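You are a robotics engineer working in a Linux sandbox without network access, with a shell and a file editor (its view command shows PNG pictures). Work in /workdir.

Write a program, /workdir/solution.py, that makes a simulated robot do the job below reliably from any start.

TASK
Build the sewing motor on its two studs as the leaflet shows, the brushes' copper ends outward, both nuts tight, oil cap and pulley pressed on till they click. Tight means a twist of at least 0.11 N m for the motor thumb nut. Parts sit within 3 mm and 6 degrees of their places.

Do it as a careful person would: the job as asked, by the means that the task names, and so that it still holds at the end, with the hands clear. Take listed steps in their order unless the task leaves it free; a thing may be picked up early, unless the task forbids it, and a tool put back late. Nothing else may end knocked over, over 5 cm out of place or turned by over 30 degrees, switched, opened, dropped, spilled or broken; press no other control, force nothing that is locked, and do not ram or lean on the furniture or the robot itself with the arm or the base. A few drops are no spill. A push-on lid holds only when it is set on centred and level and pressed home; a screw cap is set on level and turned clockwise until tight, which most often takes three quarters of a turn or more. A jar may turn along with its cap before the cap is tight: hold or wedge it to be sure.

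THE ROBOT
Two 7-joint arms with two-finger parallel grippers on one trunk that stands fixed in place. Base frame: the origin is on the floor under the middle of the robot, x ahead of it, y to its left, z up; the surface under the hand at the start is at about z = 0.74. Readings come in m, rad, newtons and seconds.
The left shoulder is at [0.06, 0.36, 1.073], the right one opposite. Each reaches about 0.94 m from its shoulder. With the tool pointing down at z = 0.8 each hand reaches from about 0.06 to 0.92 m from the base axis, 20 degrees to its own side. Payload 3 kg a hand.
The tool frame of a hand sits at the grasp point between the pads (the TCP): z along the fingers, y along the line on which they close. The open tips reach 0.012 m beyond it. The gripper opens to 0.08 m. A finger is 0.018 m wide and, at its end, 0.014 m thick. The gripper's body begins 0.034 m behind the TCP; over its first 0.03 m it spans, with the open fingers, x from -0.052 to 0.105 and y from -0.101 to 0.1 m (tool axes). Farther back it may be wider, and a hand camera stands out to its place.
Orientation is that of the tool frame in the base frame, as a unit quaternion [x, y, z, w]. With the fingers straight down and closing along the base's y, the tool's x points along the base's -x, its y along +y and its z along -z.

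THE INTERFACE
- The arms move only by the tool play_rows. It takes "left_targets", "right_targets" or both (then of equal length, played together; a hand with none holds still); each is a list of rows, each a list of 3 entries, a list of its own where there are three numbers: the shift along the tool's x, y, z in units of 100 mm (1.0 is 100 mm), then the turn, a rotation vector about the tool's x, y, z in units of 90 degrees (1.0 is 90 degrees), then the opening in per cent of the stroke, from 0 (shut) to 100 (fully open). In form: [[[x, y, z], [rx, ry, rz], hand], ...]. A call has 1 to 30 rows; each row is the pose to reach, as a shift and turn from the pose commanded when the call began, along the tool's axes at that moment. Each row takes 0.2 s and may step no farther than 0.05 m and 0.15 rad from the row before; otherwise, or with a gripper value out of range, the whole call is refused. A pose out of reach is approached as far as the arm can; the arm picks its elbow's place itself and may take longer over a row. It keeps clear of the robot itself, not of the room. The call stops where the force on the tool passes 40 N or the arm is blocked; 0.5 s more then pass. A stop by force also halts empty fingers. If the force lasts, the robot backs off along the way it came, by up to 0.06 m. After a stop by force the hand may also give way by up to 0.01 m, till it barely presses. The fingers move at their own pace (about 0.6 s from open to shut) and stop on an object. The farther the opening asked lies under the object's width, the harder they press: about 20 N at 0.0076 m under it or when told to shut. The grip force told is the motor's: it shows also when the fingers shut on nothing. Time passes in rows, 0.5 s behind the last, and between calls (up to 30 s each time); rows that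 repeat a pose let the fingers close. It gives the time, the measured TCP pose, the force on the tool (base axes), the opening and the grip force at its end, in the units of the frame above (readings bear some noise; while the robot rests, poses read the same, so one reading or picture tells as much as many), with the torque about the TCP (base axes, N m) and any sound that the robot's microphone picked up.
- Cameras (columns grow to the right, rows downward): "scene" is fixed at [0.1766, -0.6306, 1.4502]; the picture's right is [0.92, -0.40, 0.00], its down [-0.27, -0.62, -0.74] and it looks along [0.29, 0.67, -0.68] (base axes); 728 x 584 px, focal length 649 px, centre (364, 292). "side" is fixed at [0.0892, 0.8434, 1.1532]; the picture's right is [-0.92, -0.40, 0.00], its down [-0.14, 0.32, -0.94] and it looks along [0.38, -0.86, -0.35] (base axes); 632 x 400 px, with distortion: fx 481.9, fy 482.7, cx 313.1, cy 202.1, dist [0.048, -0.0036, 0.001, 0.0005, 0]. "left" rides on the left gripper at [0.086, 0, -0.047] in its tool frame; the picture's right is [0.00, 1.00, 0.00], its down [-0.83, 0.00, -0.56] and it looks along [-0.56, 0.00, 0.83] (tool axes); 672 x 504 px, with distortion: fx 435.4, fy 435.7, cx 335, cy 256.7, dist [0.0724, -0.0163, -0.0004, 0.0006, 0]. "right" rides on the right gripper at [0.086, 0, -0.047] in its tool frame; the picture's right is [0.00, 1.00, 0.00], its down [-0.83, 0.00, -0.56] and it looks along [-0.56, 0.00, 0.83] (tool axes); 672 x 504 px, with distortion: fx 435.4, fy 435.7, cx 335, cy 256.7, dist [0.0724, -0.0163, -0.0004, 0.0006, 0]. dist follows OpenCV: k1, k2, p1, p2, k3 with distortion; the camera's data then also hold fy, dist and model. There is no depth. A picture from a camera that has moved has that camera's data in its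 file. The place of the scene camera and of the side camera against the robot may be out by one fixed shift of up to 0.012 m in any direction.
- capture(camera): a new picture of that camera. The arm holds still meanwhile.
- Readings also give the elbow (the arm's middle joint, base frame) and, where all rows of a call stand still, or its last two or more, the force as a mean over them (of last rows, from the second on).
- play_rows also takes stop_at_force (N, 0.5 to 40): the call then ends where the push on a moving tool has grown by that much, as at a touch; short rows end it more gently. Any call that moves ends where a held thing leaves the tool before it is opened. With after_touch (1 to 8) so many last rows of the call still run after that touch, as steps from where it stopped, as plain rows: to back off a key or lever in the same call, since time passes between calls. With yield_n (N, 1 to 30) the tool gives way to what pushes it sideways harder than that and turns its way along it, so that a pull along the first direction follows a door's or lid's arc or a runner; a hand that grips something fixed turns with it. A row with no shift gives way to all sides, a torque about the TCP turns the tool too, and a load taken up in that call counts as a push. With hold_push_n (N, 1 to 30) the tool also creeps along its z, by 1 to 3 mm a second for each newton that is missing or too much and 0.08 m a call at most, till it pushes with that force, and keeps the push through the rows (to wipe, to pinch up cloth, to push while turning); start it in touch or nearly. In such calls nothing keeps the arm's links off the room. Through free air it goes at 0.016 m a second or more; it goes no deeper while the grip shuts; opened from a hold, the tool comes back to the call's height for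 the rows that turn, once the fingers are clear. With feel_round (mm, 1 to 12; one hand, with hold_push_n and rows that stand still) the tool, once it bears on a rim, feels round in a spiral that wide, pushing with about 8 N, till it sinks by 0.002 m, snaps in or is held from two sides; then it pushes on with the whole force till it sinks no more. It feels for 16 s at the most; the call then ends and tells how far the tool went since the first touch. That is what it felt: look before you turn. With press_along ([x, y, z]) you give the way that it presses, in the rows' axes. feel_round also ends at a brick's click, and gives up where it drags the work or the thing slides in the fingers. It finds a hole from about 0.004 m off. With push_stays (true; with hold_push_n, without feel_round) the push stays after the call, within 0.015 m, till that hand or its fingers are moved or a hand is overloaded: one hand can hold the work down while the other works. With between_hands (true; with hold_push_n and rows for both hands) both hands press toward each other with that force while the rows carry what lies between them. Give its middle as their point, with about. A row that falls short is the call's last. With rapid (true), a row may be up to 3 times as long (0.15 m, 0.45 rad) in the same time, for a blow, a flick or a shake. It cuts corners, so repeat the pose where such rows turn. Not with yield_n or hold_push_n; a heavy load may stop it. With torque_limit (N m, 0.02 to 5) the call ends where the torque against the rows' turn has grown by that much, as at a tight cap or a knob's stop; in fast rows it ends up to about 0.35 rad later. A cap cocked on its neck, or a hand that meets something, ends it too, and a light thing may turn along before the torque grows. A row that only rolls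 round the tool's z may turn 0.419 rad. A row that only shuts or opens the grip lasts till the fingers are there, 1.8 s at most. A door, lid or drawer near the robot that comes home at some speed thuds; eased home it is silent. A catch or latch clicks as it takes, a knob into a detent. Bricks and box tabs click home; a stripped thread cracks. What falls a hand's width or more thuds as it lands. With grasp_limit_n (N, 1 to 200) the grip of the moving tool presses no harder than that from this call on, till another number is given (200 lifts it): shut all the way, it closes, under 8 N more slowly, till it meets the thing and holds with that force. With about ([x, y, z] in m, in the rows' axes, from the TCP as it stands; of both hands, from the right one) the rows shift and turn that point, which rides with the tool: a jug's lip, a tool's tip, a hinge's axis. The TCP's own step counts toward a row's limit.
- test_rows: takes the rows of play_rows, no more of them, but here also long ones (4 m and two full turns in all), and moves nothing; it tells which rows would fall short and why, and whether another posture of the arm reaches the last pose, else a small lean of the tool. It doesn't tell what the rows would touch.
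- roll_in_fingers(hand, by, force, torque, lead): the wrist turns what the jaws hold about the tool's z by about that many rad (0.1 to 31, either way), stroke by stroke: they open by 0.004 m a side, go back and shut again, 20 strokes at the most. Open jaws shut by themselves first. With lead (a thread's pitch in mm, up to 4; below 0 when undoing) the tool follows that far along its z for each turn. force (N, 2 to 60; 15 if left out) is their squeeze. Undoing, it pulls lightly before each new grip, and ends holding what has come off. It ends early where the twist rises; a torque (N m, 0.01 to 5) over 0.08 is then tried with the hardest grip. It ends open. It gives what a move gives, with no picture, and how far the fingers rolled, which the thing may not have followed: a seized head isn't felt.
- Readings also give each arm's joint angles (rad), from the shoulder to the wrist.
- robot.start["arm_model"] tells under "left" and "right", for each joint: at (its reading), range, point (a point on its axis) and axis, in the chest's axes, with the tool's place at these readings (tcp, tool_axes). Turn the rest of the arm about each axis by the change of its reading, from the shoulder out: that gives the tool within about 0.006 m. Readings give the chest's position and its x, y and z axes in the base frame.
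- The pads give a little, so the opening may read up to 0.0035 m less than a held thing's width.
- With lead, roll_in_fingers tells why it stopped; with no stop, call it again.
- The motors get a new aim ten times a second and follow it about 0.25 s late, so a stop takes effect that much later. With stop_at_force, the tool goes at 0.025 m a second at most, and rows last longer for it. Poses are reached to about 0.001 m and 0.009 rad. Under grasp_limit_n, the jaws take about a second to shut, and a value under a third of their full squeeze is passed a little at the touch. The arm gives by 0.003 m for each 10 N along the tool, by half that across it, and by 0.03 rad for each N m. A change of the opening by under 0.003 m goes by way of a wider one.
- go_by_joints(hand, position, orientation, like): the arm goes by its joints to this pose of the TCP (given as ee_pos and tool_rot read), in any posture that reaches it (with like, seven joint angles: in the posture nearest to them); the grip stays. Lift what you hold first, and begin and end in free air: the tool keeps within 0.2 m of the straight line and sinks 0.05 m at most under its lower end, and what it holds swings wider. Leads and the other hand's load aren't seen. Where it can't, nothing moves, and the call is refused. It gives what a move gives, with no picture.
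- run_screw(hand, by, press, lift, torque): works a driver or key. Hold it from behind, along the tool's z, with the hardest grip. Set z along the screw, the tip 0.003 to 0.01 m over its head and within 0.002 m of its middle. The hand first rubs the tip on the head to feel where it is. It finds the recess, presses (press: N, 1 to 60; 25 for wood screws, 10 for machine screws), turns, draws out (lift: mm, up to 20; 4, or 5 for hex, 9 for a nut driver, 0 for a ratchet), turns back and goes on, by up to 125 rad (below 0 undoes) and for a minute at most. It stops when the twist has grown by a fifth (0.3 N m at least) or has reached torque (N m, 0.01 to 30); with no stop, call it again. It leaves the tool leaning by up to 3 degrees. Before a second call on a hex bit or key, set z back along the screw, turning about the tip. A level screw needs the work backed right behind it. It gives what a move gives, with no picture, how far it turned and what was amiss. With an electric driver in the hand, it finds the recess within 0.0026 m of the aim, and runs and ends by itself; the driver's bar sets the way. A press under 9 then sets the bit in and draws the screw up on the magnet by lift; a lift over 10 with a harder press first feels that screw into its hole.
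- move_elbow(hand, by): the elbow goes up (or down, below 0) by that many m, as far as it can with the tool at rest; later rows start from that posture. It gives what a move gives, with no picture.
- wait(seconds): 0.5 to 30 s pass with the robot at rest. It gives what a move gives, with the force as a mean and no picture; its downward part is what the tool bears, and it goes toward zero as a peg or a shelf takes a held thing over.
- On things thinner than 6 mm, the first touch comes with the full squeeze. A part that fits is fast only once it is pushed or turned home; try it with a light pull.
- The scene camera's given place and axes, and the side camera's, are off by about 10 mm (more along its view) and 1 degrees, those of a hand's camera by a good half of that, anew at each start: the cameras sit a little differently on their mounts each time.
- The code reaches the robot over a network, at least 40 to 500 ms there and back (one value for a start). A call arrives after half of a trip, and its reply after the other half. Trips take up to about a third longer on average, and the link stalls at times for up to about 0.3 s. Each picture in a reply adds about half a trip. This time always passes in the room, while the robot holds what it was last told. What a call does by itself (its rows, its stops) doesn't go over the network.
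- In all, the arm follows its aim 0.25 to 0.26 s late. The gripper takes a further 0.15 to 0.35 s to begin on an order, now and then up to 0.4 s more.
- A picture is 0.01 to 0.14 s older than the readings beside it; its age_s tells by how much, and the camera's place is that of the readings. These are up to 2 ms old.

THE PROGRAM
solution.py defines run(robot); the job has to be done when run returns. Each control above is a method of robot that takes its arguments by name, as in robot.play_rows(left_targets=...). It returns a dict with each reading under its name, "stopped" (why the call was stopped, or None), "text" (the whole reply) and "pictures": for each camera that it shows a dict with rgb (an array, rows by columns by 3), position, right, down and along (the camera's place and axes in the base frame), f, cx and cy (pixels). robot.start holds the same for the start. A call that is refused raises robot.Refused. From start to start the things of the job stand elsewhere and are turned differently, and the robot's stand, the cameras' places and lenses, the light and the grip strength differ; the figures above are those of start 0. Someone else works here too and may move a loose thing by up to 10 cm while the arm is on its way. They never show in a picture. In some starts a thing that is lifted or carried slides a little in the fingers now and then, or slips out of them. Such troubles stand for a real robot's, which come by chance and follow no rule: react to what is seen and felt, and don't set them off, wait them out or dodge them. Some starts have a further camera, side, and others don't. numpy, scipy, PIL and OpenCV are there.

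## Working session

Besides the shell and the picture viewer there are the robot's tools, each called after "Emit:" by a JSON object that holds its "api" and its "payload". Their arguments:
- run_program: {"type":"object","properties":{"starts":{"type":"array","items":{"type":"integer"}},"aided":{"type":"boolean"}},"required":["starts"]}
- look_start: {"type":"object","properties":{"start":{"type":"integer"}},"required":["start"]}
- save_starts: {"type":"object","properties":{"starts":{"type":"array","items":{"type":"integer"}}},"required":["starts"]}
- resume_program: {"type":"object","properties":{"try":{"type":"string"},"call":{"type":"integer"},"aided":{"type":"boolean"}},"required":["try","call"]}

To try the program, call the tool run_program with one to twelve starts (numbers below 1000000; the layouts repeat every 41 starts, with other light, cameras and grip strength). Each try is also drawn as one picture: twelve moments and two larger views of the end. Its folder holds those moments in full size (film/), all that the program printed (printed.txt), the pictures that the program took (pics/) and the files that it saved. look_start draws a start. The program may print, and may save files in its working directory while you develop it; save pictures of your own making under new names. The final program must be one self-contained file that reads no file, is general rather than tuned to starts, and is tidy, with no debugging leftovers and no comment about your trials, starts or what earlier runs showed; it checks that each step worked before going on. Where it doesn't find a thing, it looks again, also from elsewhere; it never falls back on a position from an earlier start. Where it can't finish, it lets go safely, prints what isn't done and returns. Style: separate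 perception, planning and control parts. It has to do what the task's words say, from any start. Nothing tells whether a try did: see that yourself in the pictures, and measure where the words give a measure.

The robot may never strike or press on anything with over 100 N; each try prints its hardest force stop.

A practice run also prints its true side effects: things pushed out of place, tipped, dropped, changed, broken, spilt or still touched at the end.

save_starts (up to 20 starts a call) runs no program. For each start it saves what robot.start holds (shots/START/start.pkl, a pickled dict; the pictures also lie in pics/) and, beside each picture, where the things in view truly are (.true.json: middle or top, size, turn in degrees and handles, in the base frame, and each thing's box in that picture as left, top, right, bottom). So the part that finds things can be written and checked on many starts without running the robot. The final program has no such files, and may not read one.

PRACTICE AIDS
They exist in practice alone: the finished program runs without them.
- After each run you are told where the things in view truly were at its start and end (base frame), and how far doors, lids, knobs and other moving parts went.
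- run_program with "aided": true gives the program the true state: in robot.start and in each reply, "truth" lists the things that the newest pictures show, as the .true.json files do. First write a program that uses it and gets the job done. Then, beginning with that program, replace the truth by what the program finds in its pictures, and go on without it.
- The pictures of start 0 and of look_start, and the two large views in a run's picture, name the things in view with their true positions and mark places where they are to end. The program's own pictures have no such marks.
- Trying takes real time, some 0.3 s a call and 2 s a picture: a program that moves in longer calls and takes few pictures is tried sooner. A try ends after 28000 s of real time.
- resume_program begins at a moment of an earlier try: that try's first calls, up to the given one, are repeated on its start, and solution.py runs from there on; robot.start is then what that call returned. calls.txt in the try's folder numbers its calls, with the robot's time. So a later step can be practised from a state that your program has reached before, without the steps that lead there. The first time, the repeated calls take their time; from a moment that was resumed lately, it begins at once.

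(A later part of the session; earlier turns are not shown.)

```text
start 155: the program ran to its end; ended at 320 s after 180 calls; force stops 0; side effects: none; picture: runs/026_start155/film.png
truly, at the start (base frame, m): lower end shield middle [0.553, 0.057, 0.825], turned 9.0 degrees; bearing bush middle [0.4, 0.246, 0.747], turned 114.0 degrees; felt oil wick middle [0.48, 0.276, 0.761], turned -90.0 degrees; bearing bush middle [0.709, 0.18, 0.759], turned 47.0 degrees; felt oil wick middle [0.48, -0.096, 0.761], turned -90.0 degrees; brush plate middle [0.555, 0.439, 0.76], turned 86.0 degrees; carbon brush middle [0.391, 0.32, 0.746], turned -55.0 degrees; carbon brush middle [0.607, 0.386, 0.758], turned -159.0 degrees; field stack middle [0.469, 0.361, 0.776], turned -147.0 degrees; armature middle [0.448, 0.114, 0.769], turned 141.0 degrees; cooling fan middle [0.56, -0.035, 0.762], turned -90.0 degrees; thrust washer middle [0.56, -0.105, 0.763], turned -90.0 degrees; upper end shield middle [0.679, -0.025, 0.764], turned 108.0 degrees; stud sleeve middle [0.48, -0.16, 0.761], turned -90.0 degrees; stud sleeve middle [0.48, -0.22, 0.761], turned -90.0 degrees; oil cap middle [0.502, -0.268, 0.757], turned 57.0 degrees
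truly, at the end (base frame, m): lower end shield middle [0.553, 0.057, 0.825], turned 9.0 degrees; bearing bush middle [0.551, 0.301, 0.759], turned 113.0 degrees; felt oil wick middle [0.48, 0.276, 0.761], turned -90.0 degrees; bearing bush middle [0.592, 0.242, 0.759], turned 61.0 degrees; felt oil wick middle [0.48, -0.096, 0.761], turned -90.0 degrees; brush plate middle [0.555, 0.439, 0.76], turned 86.0 degrees; carbon brush middle [0.391, 0.32, 0.746], turned -55.0 degrees; carbon brush middle [0.607, 0.386, 0.758], turned -159.0 degrees; field stack middle [0.469, 0.361, 0.776], turned -147.0 degrees; armature middle [0.448, 0.114, 0.769], turned 141.0 degrees; cooling fan middle [0.56, -0.035, 0.762], turned -90.0 degrees; thrust washer middle [0.56, -0.105, 0.763], turned -90.0 degrees; upper end shield middle [0.679, -0.025, 0.764], turned 108.0 degrees; stud sleeve middle [0.48, -0.16, 0.761], turned -90.0 degrees; stud sleeve middle [0.48, -0.22, 0.761], turned -90.0 degrees; oil cap middle [0.502, -0.268, 0.757], turned 57.0 degrees
raceback (most recent call last):
  File "solution.py", line 2582, in g
    try: return f(*a, **k)
                ~^^^^^^^^^
  File "solution.py", line 2546, in g
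    r = f(*a, **k)
  File "solution.py", line 2455, in attempt
    return self.transfer(plan_step(self.room, self.bench.arms, self.motor, step, self.bench.loose(step.kind)), step)
           ~~~~~~~~~~~~~^^^^^^^^^^^^^^^^^^^^^^^^^^^^^^^^^^^^^^^^^^^^^^^^^^^^^^^^^^^^^^^^^^^^^^^^^^^^^^^^^^^^^^^^^^^^
  File "solution.py", line 2400, in transfer
    if self.take(plan):
       ~~~~~~~~~^^^^^^
  File "solution.py", line 2212, in take
    self.close_on(arm, found, pick, plan.hold)
    ~~~~~~~~~~~~~^^^^^^^^^^^^^^^^^^^^^^^^^^^^^
  File "solution.py", line 2232, in close_on
    arm.load.in_hand = measure_gripped(arm.look(), part, hold.askew)
                       ~~~~~~~~~~~~~~~^^^^^^^^^^^^^^^^^^^^^^^^^^^^^^
  File "solution.py", line 2547, in g
    if after: after(r, *a, **k)
              ~~~~~^^^^^^^^^^^^
  File "solution.py", line 2572, in <lambda>
    wrapf(G, 'measure_gripped', after=lambda r, v, p, *a: print('  gripped w%.1f' % (v.opening * 1e3), 'in hand', mm(r[:3, 3]), 'vs', mm((inverse(v.tool) @ p.pose)[:3, 3]), 'm%.2f' % edge_merit([v], Part(p.kind, v.tool @ r)), 'grip', D.last[v.camera.side + '_grasp_force'], terr(Part(p.kind, v.tool @ r))))
                                                                                                                                                                                                                                          ~~~~~~^^^^^^^^^^^^^^^^^^^^^^^^^^^^^^^^
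KeyError: 'left_grasp_force'

[ 171  304] lower bush: bug
[ 172  307]   > set_down
[ 175  310]   load m0.59 w14.2 SLID [-0.7 -0.3  0. ] 0.0 deg truth-[-0.4 -0.5  0.1] tilt0
[ 177  314]     . play_rows z20.4 F [ 0.   0.6 -0.8] T [ 0.02 -0.04  0.01] stopped in row 5 (left hand): FORCE;  lies on the row's line, as far along as th
[ 180  320] Not done: the lower bush isn't fitted; the lower wick isn't fitted; the brush plate isn't fitted; the first brush isn't fitted; the second brush isn't fitted; the field stack isn't fitted; the armature isn't fitted; the fan isn't fitted; the thrust washer isn't fitted; the upper shield isn't fitted; the upper bush isn't fitted; the upper wick isn't fitted; the oil cap isn't fitted; the first sleeve isn't fitted; the second sleeve isn't fitted; the first nut isn't fitted; the second nut isn't fitted; the pulley isn't fitted
[ 180  320] END real 491 cpu 39

start 160: the program ran to its end; ended at 147 s after 88 calls; force stops 3, the hardest at 42 N; side effects: none; picture: runs/026_start160/film.png
truly, at the start (base frame, m): lower end shield middle [0.279, 0.117, 0.825], turned 83.0 degrees; bearing bush middle [0.367, 0.394, 0.759], turned -93.0 degrees; felt oil wick middle [0.33, 0.326, 0.761], turned -90.0 degrees; bearing bush middle [0.236, 0.321, 0.747], turned -1.0 degrees; felt oil wick middle [0.33, -0.046, 0.761], turned -90.0 degrees; brush plate middle [0.407, 0.332, 0.76], turned -13.0 degrees; carbon brush middle [0.248, 0.35, 0.746], turned -40.0 degrees; carbon brush middle [0.515, 0.373, 0.758], turned 177.0 degrees; field stack middle [0.524, 0.119, 0.776], turned -100.0 degrees; armature middle [0.396, 0.505, 0.769], turned 9.0 degrees; cooling fan middle [0.41, 0.015, 0.762], turned -90.0 degrees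; thrust washer middle [0.41, -0.055, 0.763], turned -90.0 degrees; upper end shield middle [0.515, -0.036, 0.764], turned 31.0 degrees; stud sleeve middle [0.33, -0.11, 0.761], turned -90.0 degrees; stud sleeve middle [0.33, -0.17, 0.761], turned -90.0 degrees; oil cap middle [0.578, -0.212, 0.757], turned -42.0 degrees
truly, at the end (base frame, m): lower end shield middle [0.279, 0.117, 0.825], turned 83.0 degrees; bearing bush middle [0.367, 0.394, 0.759], turned -93.0 degrees; felt oil wick middle [0.33, 0.326, 0.761], turned -90.0 degrees; bearing bush middle [0.236, 0.321, 0.747], turned -1.0 degrees; felt oil wick middle [0.33, -0.046, 0.761], turned -90.0 degrees; brush plate middle [0.407, 0.332, 0.76], turned -13.0 degrees; carbon brush middle [0.248, 0.35, 0.746], turned -40.0 degrees; carbon brush middle [0.515, 0.373, 0.758], turned 177.0 degrees; field stack middle [0.524, 0.119, 0.776], turned -100.0 degrees; armature middle [0.396, 0.505, 0.769], turned 9.0 degrees; cooling fan middle [0.41, 0.015, 0.762], turned -90.0 degrees; thrust washer middle [0.41, -0.055, 0.763], turned -90.0 degrees; upper end shield middle [0.515, -0.036, 0.764], turned 31.0 degrees; stud sleeve middle [0.33, -0.11, 0.761], turned -90.0 degrees; stud sleeve middle [0.33, -0.17, 0.761], turned -90.0 degrees; oil cap middle [0.578, -0.212, 0.757], turned -42.0 degrees
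 1.32,  0.81, -0.  ,  1.55, -0.  ,  0.79, -2.35]), 'orientation': array([0.97, 0.26, 0.  , 0.  ])}
[  82  135] REFUSED go_by_joints it found no way there; nothing moved {'position': array([0.26, 0.28, 0.87]), 'like': array([ 1.21,  0.61,  0.05,  1.71, -0.02,  0.82, -2.34]), 'orientation': array([ 0.97,  0.23, -0.01, -0.  ])}
[  83  135] REFUSED go_by_joints it found no way there; nothing moved {'position': array([0.28, 0.26, 0.9 ]), 'like': array([ 1.16,  0.52,  0.08,  1.79, -0.03,  0.83, -2.33]), 'orientation': array([ 0.98,  0.22, -0.01, -0.  ])}
[  83  135] lower bush: the right arm refused a move: it found no way there; nothing moved
[  86  143]     . go_by_joints z380.2 F [0.1 6.3 0. ] T [-0.44  0.04  0.04] stopped (right hand): the force on the tool passed its limit at 40 N (the readings are from after the stop); t stops so far: 1, the hardest at 40 N
[  86  143] the right arm was stopped on its way (stopped (right hand): the force on the tool passed its limit at 40 N (the readings are from after the stop); the commanded pose is now the measured one)
[  87  144]     . go_by_joints z380.3 F [3.9 5.4 0.8] T [-0.49  0.24  0.27] stopped (right hand): the force on the tool passed its limit at 40 N (the readings are from after the stop); t stops so far: 2, the hardest at 40 N
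[  87  144] the right arm was stopped on its way (stopped (right hand): the force on the tool passed its limit at 40 N (the readings are from after the stop); the commanded pose is now the measured one)
[  88  147]     . go_by_joints z379.4 F [0.  0.2 1.1] T [-0.03 -0.01  0.29] stopped (right hand): the force on the tool passed its limit at 42 N (the readings are from after the stop); t stops so far: 3, the hardest at 42 N
[  88  147] the right arm was stopped on its way (stopped (right hand): the force on the tool passed its limit at 42 N (the readings are from after the stop); the commanded pose is now the measured one)
[  88  147] Not done: the lower bush isn't fitted; the lower wick isn't fitted; the brush plate isn't fitted; the first brush isn't fitted; the second brush isn't fitted; the field stack isn't fitted; the armature isn't fitted; the fan isn't fitted; the thrust washer isn't fitted; the upper shield isn't fitted; the upper bush isn't fitted; the upper wick isn't fitted; the oil cap isn't fitted; the first sleeve isn't fitted; the second sleeve isn't fitted; the first nut isn't fitted; the second nut isn't fitted; the pulley isn't fitted
[  88  147] END real 281 cpu 34
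```

```bash
cd /workdir; tail -12 /tmp/mem.log | tr '\n' ';'; echo; grep -v "found " runs/026_start160/printed.txt | cut -c1-230 | head -48; echo; grep -v "found " runs/026_start127/printed.txt | cut -c1-230 | head -14; grep -l "head pan" runs/026*/printed.txt; grep -h "gripped\|load m" runs/026*/printed.txt | grep -v wrapf | awk '{print $5,$6}' | wc -l
```

```text
03:10:21 375 3611 1.01;03:11:21 354 3633 0.37;03:12:21 1380 2607 0.49;03:13:21 1888 2098 0.55;03:14:21 2729 1257 3.16;03:15:21 3750 237 7.83;03:16:21 3328 658 7.96;03:17:21 2650 1336 5.47;03:18:21 2387 1600 2.51;03:19:21 2104 1882 1.28;03:20:21 1342 2644 0.90;03:21:21 609 3377 0.41;
[  62   99] == lower bush real 238
[  62   99]   plan right bearing bush lean 0 head 30 c0.2 open+14  
[  67  129] == lower bush real 256
[  67  129]   plan right bearing bush lean 0 head 75 c0.3 open+14  
[  70  129] == lower bush real 260
[  70  129]   plan right bearing bush lean 0 head -75 c0.4 open+14  
[  73  129] == lower bush real 263
[  73  129]   plan right bearing bush lean -0 head -120 c0.5 open+14  
[  76  129] == lower bush real 267
[  76  129]   plan right bearing bush lean -0 head 120 c2.5 open+14  
[  80  135] == lower bush real 271
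[  80  135]   plan right bearing bush lean 0 head 30 c5.2 open+14  
[  86  143]     . go_by_joints z380.2 F [0.1 6.3 0. ] T [-0.44  0.04  0.04] stopped (right hand): the force on the tool passed its limit at 40 N (the readings are from after the stop); t stops so far: 1, the hardest at 40 N
[  86  143] the right arm was stopped on its way (stopped (right hand): the force on the tool passed its limit at 40 N (the readings are from after the stop); the commanded pose is now the measured one)
[  87  144]     . go_by_joints z380.3 F [3.9 5.4 0.8] T [-0.49  0.24  0.27] stopped (right hand): the force on the tool passed its limit at 40 N (the readings are from after the stop); t stops so far: 2, the hardest at 40 N
[  87  144] the right arm was stopped on its way (stopped (right hand): the force on the tool passed its limit at 40 N (the readings are from after the stop); the commanded pose is now the measured one)
[  88  147]     . go_by_joints z379.4 F [0.  0.2 1.1] T [-0.03 -0.01  0.29] stopped (right hand): the force on the tool passed its limit at 42 N (the readings are from after the stop); t stops so far: 3, the hardest at 42 N
[  88  147] the right arm was stopped on its way (stopped (right hand): the force on the tool passed its limit at 42 N (the readings are from after the stop); the commanded pose is now the measured one)
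[  88  147] Not done: the lower bush isn't fitted; the lower wick isn't fitted; the brush plate isn't fitted; the first brush isn't fitted; the second brush isn't fitted; the field stack isn't fitted; the armature isn't fitted; th
[  88  147] END real 281 cpu 34

[  60   98] == lower bush real 235
[  60   98]   plan right bearing bush lean 0 head 60 c0.5 open+14  
[  66  132] == lower bush real 256
[  66  132]   plan right bearing bush lean 0 head 15 c0.3 open+14  
[  70  135] == lower bush real 260
[  70  135]   plan right bearing bush lean 0 head -30 c0.3 open+14  
[  74  138] == lower bush real 264
[  74  138]   plan right bearing bush lean -0 head -75 c0.3 open+14  
[  77  138] == lower bush real 266
[  77  138]   plan right bearing bush lean -0 head -120 c0.4 open+14  
[  80  138] == lower bush real 268
[  80  138]   plan right bearing bush lean -0 head -165 c0.5 open+14  
[  86  151] Not done: the lower bush isn't fitted; the lower wick isn't fitted; the brush plate isn't fitted; the first brush isn't fitted; the second brush isn't fitted; the field stack isn't fitted; the armature isn't fitted; th
[  86  151] END real 277 cpu 35
runs/026_start126/printed.txt
122
```

View /workdir/runs/026_start160/film.png

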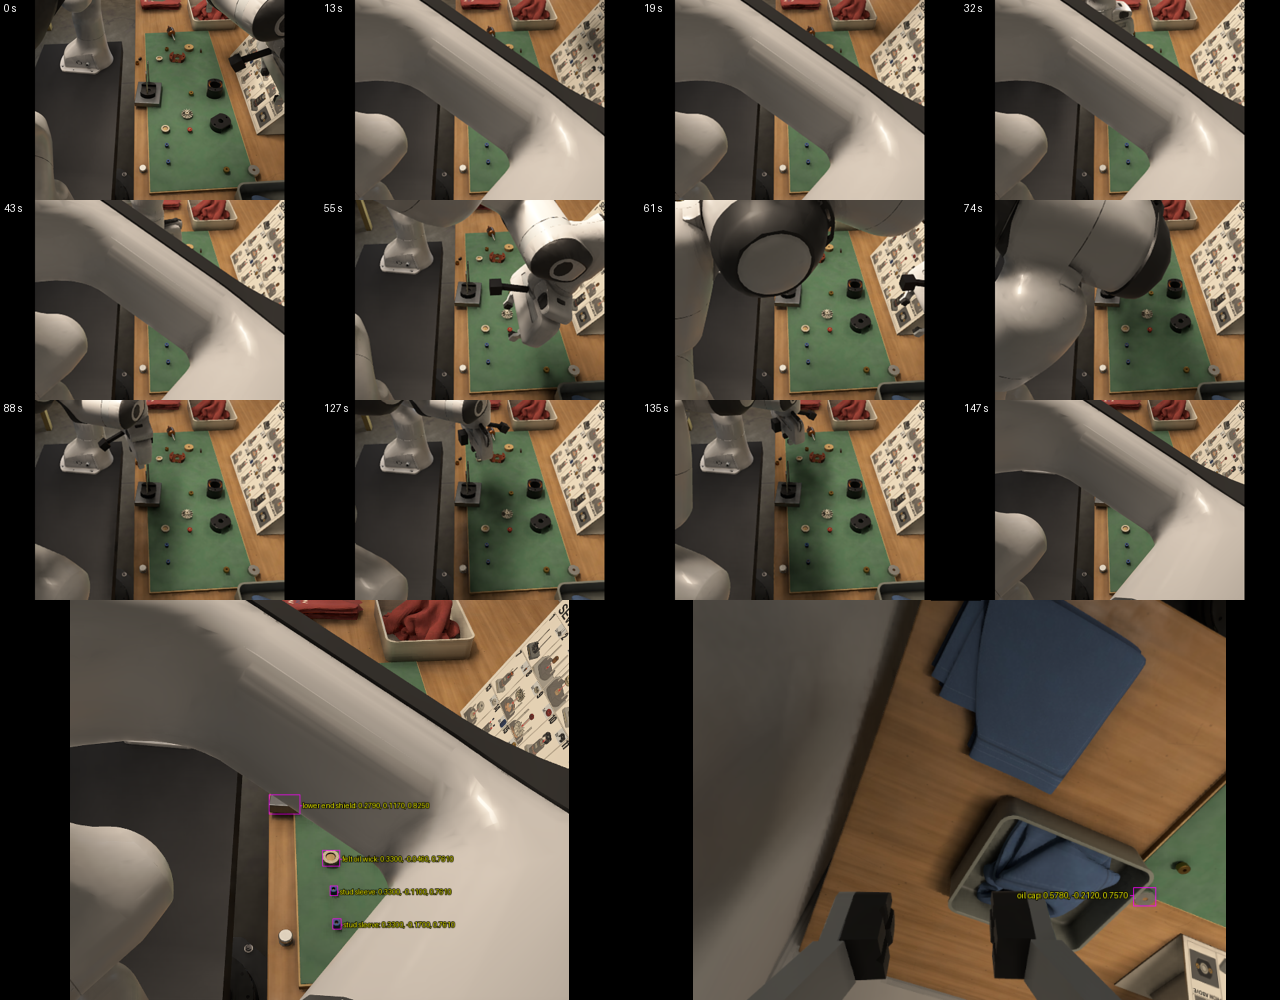

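```bash
cd /workdir && wc -l src/* && cat dev/hooks.py && cat dev/build.sh && cat dev/x3.py
```

```text
    33 src/a_head.py
   252 src/b_geom.py
   222 src/c_kit.py
   206 src/d_view.py
   113 src/e1_calib.py
   239 src/e2_find.py
   163 src/e3_track.py
    99 src/f_kin.py
   121 src/g_room.py
    98 src/h_route.py
   319 src/i_grip.py
   166 src/k_arm.py
   142 src/m_bench.py
   319 src/n_job.py
  2492 total


# ---------------------------------------------------------------- development hooks
import pickle, time, os, traceback, sys, builtins
cv2.setNumThreads(1)
np.set_printoptions(precision=2, suppress=True, linewidth=220)
G = globals()
class D:
    calls = 0; clock = 0; truth = []; looks = 0; tag = ''; bench = None; last = None; t0 = time.time(); limit = 6000
def print(*a): builtins.print('[%4d %4.0f]' % (D.calls, D.clock), *a, flush=True)
def _named():
    out = {}
    for k, v in G.items():
        if isinstance(v, type) and v.__module__ == D.__module__: out[k] = v
        if isinstance(v, Kind):
            out[k] = v; out[k + '.shape'] = v.shape
        if k in ('UP', 'DOWN', 'ON_X', 'ON_X_TOO', 'ON_Y'): out[k] = v
    return out
def dump(obj, path):
    ids = {id(v): k for k, v in _named().items()}
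    class P(pickle.Pickler):
        def persistent_id(s, o): return 'robot' if isinstance(o, Spy) else ids.get(id(o))
    with open(path, 'wb') as f: P(f).dump(obj)
def undump(path, robot=None):
    names = dict(_named(), robot=robot)
    class U(pickle.Unpickler):
        def persistent_load(s, k): return names[k]
    return U(open(path, 'rb')).load()
class Spy:
    def __init__(s, r): s.r = r; s.start = r.start; s.Refused = r.Refused
    def __getattr__(s, n):
        f = getattr(s.r, n)
        def g(**k):
            D.calls += 1
            if time.time() - D.t0 > D.limit: print('REAL TIME OUT'); raise SystemExit
            try: r = f(**k)
            except s.Refused as e:
                print('REFUSED', n, e, {a: np.array(b) for a, b in k.items() if a in ('position', 'orientation', 'like')}); raise
            D.clock = r.get('clock', D.clock); D.last = r
            if r.get('truth'): D.truth = r['truth']
            extra = [l for l in r['text'].split('\n') if l and not l.startswith(('left', 'right', 'chest', 'clock', 'stopped', 'truth', 'taken')) and n != 'capture']
            h = k.get('hand') or ('left' if 'left_targets' in k else 'right')
            if 'torque_limit' in k:
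                if r.get('stopped') or k['torque_limit'] > 0.08 or len(k[h + '_targets']) != 10:
                    print('    ~ limit %.3f rows %d' % (k['torque_limit'], len(k[h + '_targets'])), (r.get('stopped') or 'ran')[:18], 'w%.1f' % (1e3 * r[h + '_width']), 'g%.1f' % r[h + '_grasp_force'], 'T', np.array(r[h + '_wrist_torque']), 'F', np.array(r[h + '_force']), *extra, [(mm(t['centre'])[2], t.get('yaw')) for t in D.truth if 'nut' in t['name'] and np.linalg.norm(np.array(t['centre']) - r[h + '_ee_pos']) < 0.03])
            elif r.get('stopped') or extra:
                print('    .', n, 'z%.1f' % (1e3 * (r[h + '_ee_pos'][2] - BOARD_Z)), 'F', np.array(r[h + '_force']), 'T', np.array(r[h + '_wrist_torque']), (r.get('stopped') or '')[:150].replace('the commanded pose now', '').replace('the force on the tool changed by as much as was asked', 'FORCE')[:110], *extra)
            return r
        return g
def wrapf(owner, name, before=None, after=None):
    f = owner[name] if isinstance(owner, dict) else getattr(owner, name)
    def g(*a, **k):
        if before: before(*a, **k)
        r = f(*a, **k)
        if after: after(r, *a, **k)
        return r
    owner.__setitem__(name, g) if isinstance(owner, dict) else setattr(owner, name, g)
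def mm(v): return np.round(np.array(v) * 1e3, 1)
def lean(T): return np.arctan2(T[2, 0], -T[2, 2]) / DEG
def terr(part):
    key = {'thumb nut': 'nut', 'upper shield': 'upper end', 'motor base': 'lower end', 'oil wick': 'wick'}.get(part.kind.name, part.kind.name)
    c = [t for t in D.truth if key in t['name']]
    if not c: return ''
    t = min(c, key=lambda t: np.linalg.norm(t['centre'] - part.middle))
    return 'truth-%s tilt%d' % (mm(t['centre'] - part.middle), t['tilt'])
def desc(p): return 'None' if p is None else '%s at %s tilt %.0f yaw %.0f m%.2f %s' % (p.kind.name, mm(p.middle - Z * BOARD_Z), tilt_of(p.pose) / DEG, yaw_of(p.pose) / DEG, p.merit, terr(p))
def saved_look(v, arm):
    D.looks += 1; os.makedirs('looks', exist_ok=True)
    b = D.bench
    dump(dict(png=cv2.imencode('.png', v.rgb)[1], f={k: x for k, x in v.__dict__.items() if k not in ('rgb', 'usable')}, load=arm.load, room=b.room, motor=b.motor, truth=D.truth, tag=D.tag, aim=arm.aim), 'looks/%04d.pkl' % D.calls)
wrapf(Arm, 'look', after=saved_look)
wrapf(Bench, '__init__', before=lambda s, r: setattr(D, 'bench', s))
wrapf(Bench, 'survey', after=lambda r, s, *a: [print('  found', desc(p)) for p in s.room.parts if not p.on_peg])
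wrapf(Bench, 'refresh', after=lambda r, s, v: print('  refresh', len(v), 'views:', [(p.kind.name, round(p.merit, 2)) for p in s.loose() if not p.on_peg]))
def at_attempt(s, step):
    D.tag = step.name; os.makedirs('state', exist_ok=True); dump(s.bench, 'state/%d.pkl' % D.calls); print('==', step.name, 'real %.0f' % (time.time() - D.t0))
wrapf(Builder, 'attempt', before=at_attempt)
wrapf(G, 'plan_step', after=lambda p, *a: print('  plan', p.arm.side, p.part.kind.name, 'lean %.0f head %.0f c%.1f open+%.0f' % (lean(p.pick.pose), yaw_of(p.pick.pose) / DEG, p.pick.cost, 1e3 * (p.pick.opening - p.hold.width)), 'SKEW' * p.hold.askew, 'PUT lean %.0f tilt %.0f at %s' % (lean(p.put.pose), tilt_of(p.down) / DEG, mm(p.down[:2, 3])) if p.put else ''))
wrapf(G, 'resight', after=lambda r, room, v, p, *a: print('  resight', desc(r), 'moved', mm(r.middle - p.middle) if r else ''))
wrapf(G, 'measure_gripped', after=lambda r, v, p, *a: print('  gripped w%.1f' % (v.opening * 1e3), 'in hand', mm(r[:3, 3]), 'vs', mm((inverse(v.tool) @ p.pose)[:3, 3]), 'm%.2f' % edge_merit([v], Part(p.kind, v.tool @ r)), 'grip', D.last[v.camera.side + '_grasp_force'], terr(Part(p.kind, v.tool @ r))))
wrapf(G, 'measure_load', after=lambda r, v, l, sc=(): print('  load m%.2f' % edge_merit([v], Part(l.kind, v.tool @ r), sc), 'w%.1f' % (v.opening * 1e3), '' if r is l.in_hand else 'SLID %s %.1f deg' % (mm(apply(r, l.shape.middle) - apply(l.in_hand, l.shape.middle)), slide_between(l.shape, r, l.in_hand)[1] / DEG), terr(Part(l.kind, v.tool @ r))))
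wrapf(Builder, 'sight_motor', after=lambda r, s, arm, st: print('  miss(tool)', mm(r[0] @ arm.aim[:3, :3])[:2], 'z%.1f' % mm(arm.pose[2, 3] - BOARD_Z), 'pose-aim', mm((arm.pose - arm.aim)[:3, 3] @ arm.aim[:3, :3]), 'base', mm(s.motor.base.pose[:2, 3]), '%.2f' % (yaw_of(s.motor.base.pose) / DEG), 'm%.2f' % D.base_merit, '' if r[1] else 'UNSEEN', 'F', arm.force))
def _base_merit(r, v, m, load=None): D.base_merit = edge_merit([v], m.base, [p for p in m.parts[1:] if p.shape.radius > 0.016] + held_part(v, load))
wrapf(G, 'measure_motor', after=_base_merit)
for n in ('find_motor', 'look_near', 'look_everywhere', 'refute'): wrapf(Bench, n, before=lambda *a, n=n: print('  >', n))
for n in ('press_down', 'uncover', 'set_down'): wrapf(Builder, n, before=lambda *a, n=n: print('  >', n))
def guarded(owner, name):
    f = getattr(owner, name)
    def g(*a, **k):
        try: return f(*a, **k)
        except Trouble: raise
        except Exception:
            builtins.print('BUG', traceback.format_exc(), flush=True); raise Trouble('bug')
    setattr(owner, name, g)
for n in ('attempt', 'recover', 'uncover'): guarded(Builder, n)
guarded(Bench, 'look_everywhere')
def _push(arm, height, *a, f=Builder.push_home, **k):
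    n = D.calls; r = f(arm, height, *a, **k); print('  pushed', r, 'in', D.calls - n, 'short %.1f' % mm(arm.pose[2, 3] - height), 'F', arm.force); return r
Builder.push_home = staticmethod(_push)
wrapf(G, 'measure_seated', after=lambda r, v, m, st: print('  seated', desc(r), 'off', mm(r.pose[:3, 3] - m.seat(st)[:3, 3])))
def _settle(s, by, play, f=Arm.settle):
    n, place = D.calls, s.pose[:3, 3] + by; f(s, by, play)
    if D.calls > n: print('  settled in %d: left' % (D.calls - n), mm((place - s.pose[:3, 3]) @ s.aim[:3, :3])[:2])
Arm.settle = _settle
_run = run
def run(robot):
    t0 = time.time(); spy = Spy(robot)
    try:
        if robot.start['clock'] > 0:
            d, n = open('/workdir/dev/resume.txt').read().split()[:2]
            D.calls = int(n); D.bench = bench = undump('/workdir/runs/%s/state/%s.pkl' % (d, n), spy)
            if 'experiment' in G: experiment(bench)
            else: build(bench)
        else: _run(spy)
    except (Exception, SystemExit): builtins.print(traceback.format_exc())
    print('END real %.0f cpu %.0f' % (time.time() - t0, time.process_time()))
#!/bin/bash
# build.sh [dev [extra.py]] : concatenates src (and the hooks) into solution.py
cd /workdir; cat src/*.py > solution.py
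if [ "$1" = dev ]; then cat dev/hooks.py $2 >> solution.py; fi
python -c "import ast;ast.parse(open('solution.py').read())" && wc -l solution.py
def more_twist(r, self, arm, step, height):
    middle = arm.aim; start = middle @ upright((0, 0, 0), -STROKE / 2)
    if not any('nut' in t['name'] and np.linalg.norm(np.array(t['centre']) - middle[:3, 3]) < 0.03 for t in D.truth): return
    for twist, pace in ((0.15, 5), (0.15, 10), (0.18, 10), (0.22, 10), (0.3, 20), (0.5, 20)):
        back = line_between(arm.aim, start, 5)
        arm.play([(arm.aim, NUT_OPENING)] + [(pose, NUT_OPENING) for pose in back] + [(start, NUT_OPENING), (start, 0)])
        angle = min(100, pace * 8) * DEG
        arm.play([(pose, 0) for pose in line_between(arm.aim, start @ upright(Z * 0.0008, angle), round(angle / pace / DEG))], torque_limit=twist)
    arm.grip(NUT_OPENING); arm.move(middle)
def all_cameras(self, arm, step, height):
    for c in list(arm.robot.start['pictures']): arm.robot.capture(camera=c)
    print('  truth has', [t['name'] for t in D.truth])
wrapf(Builder, 'screw_down', before=all_cameras, after=more_twist)
```

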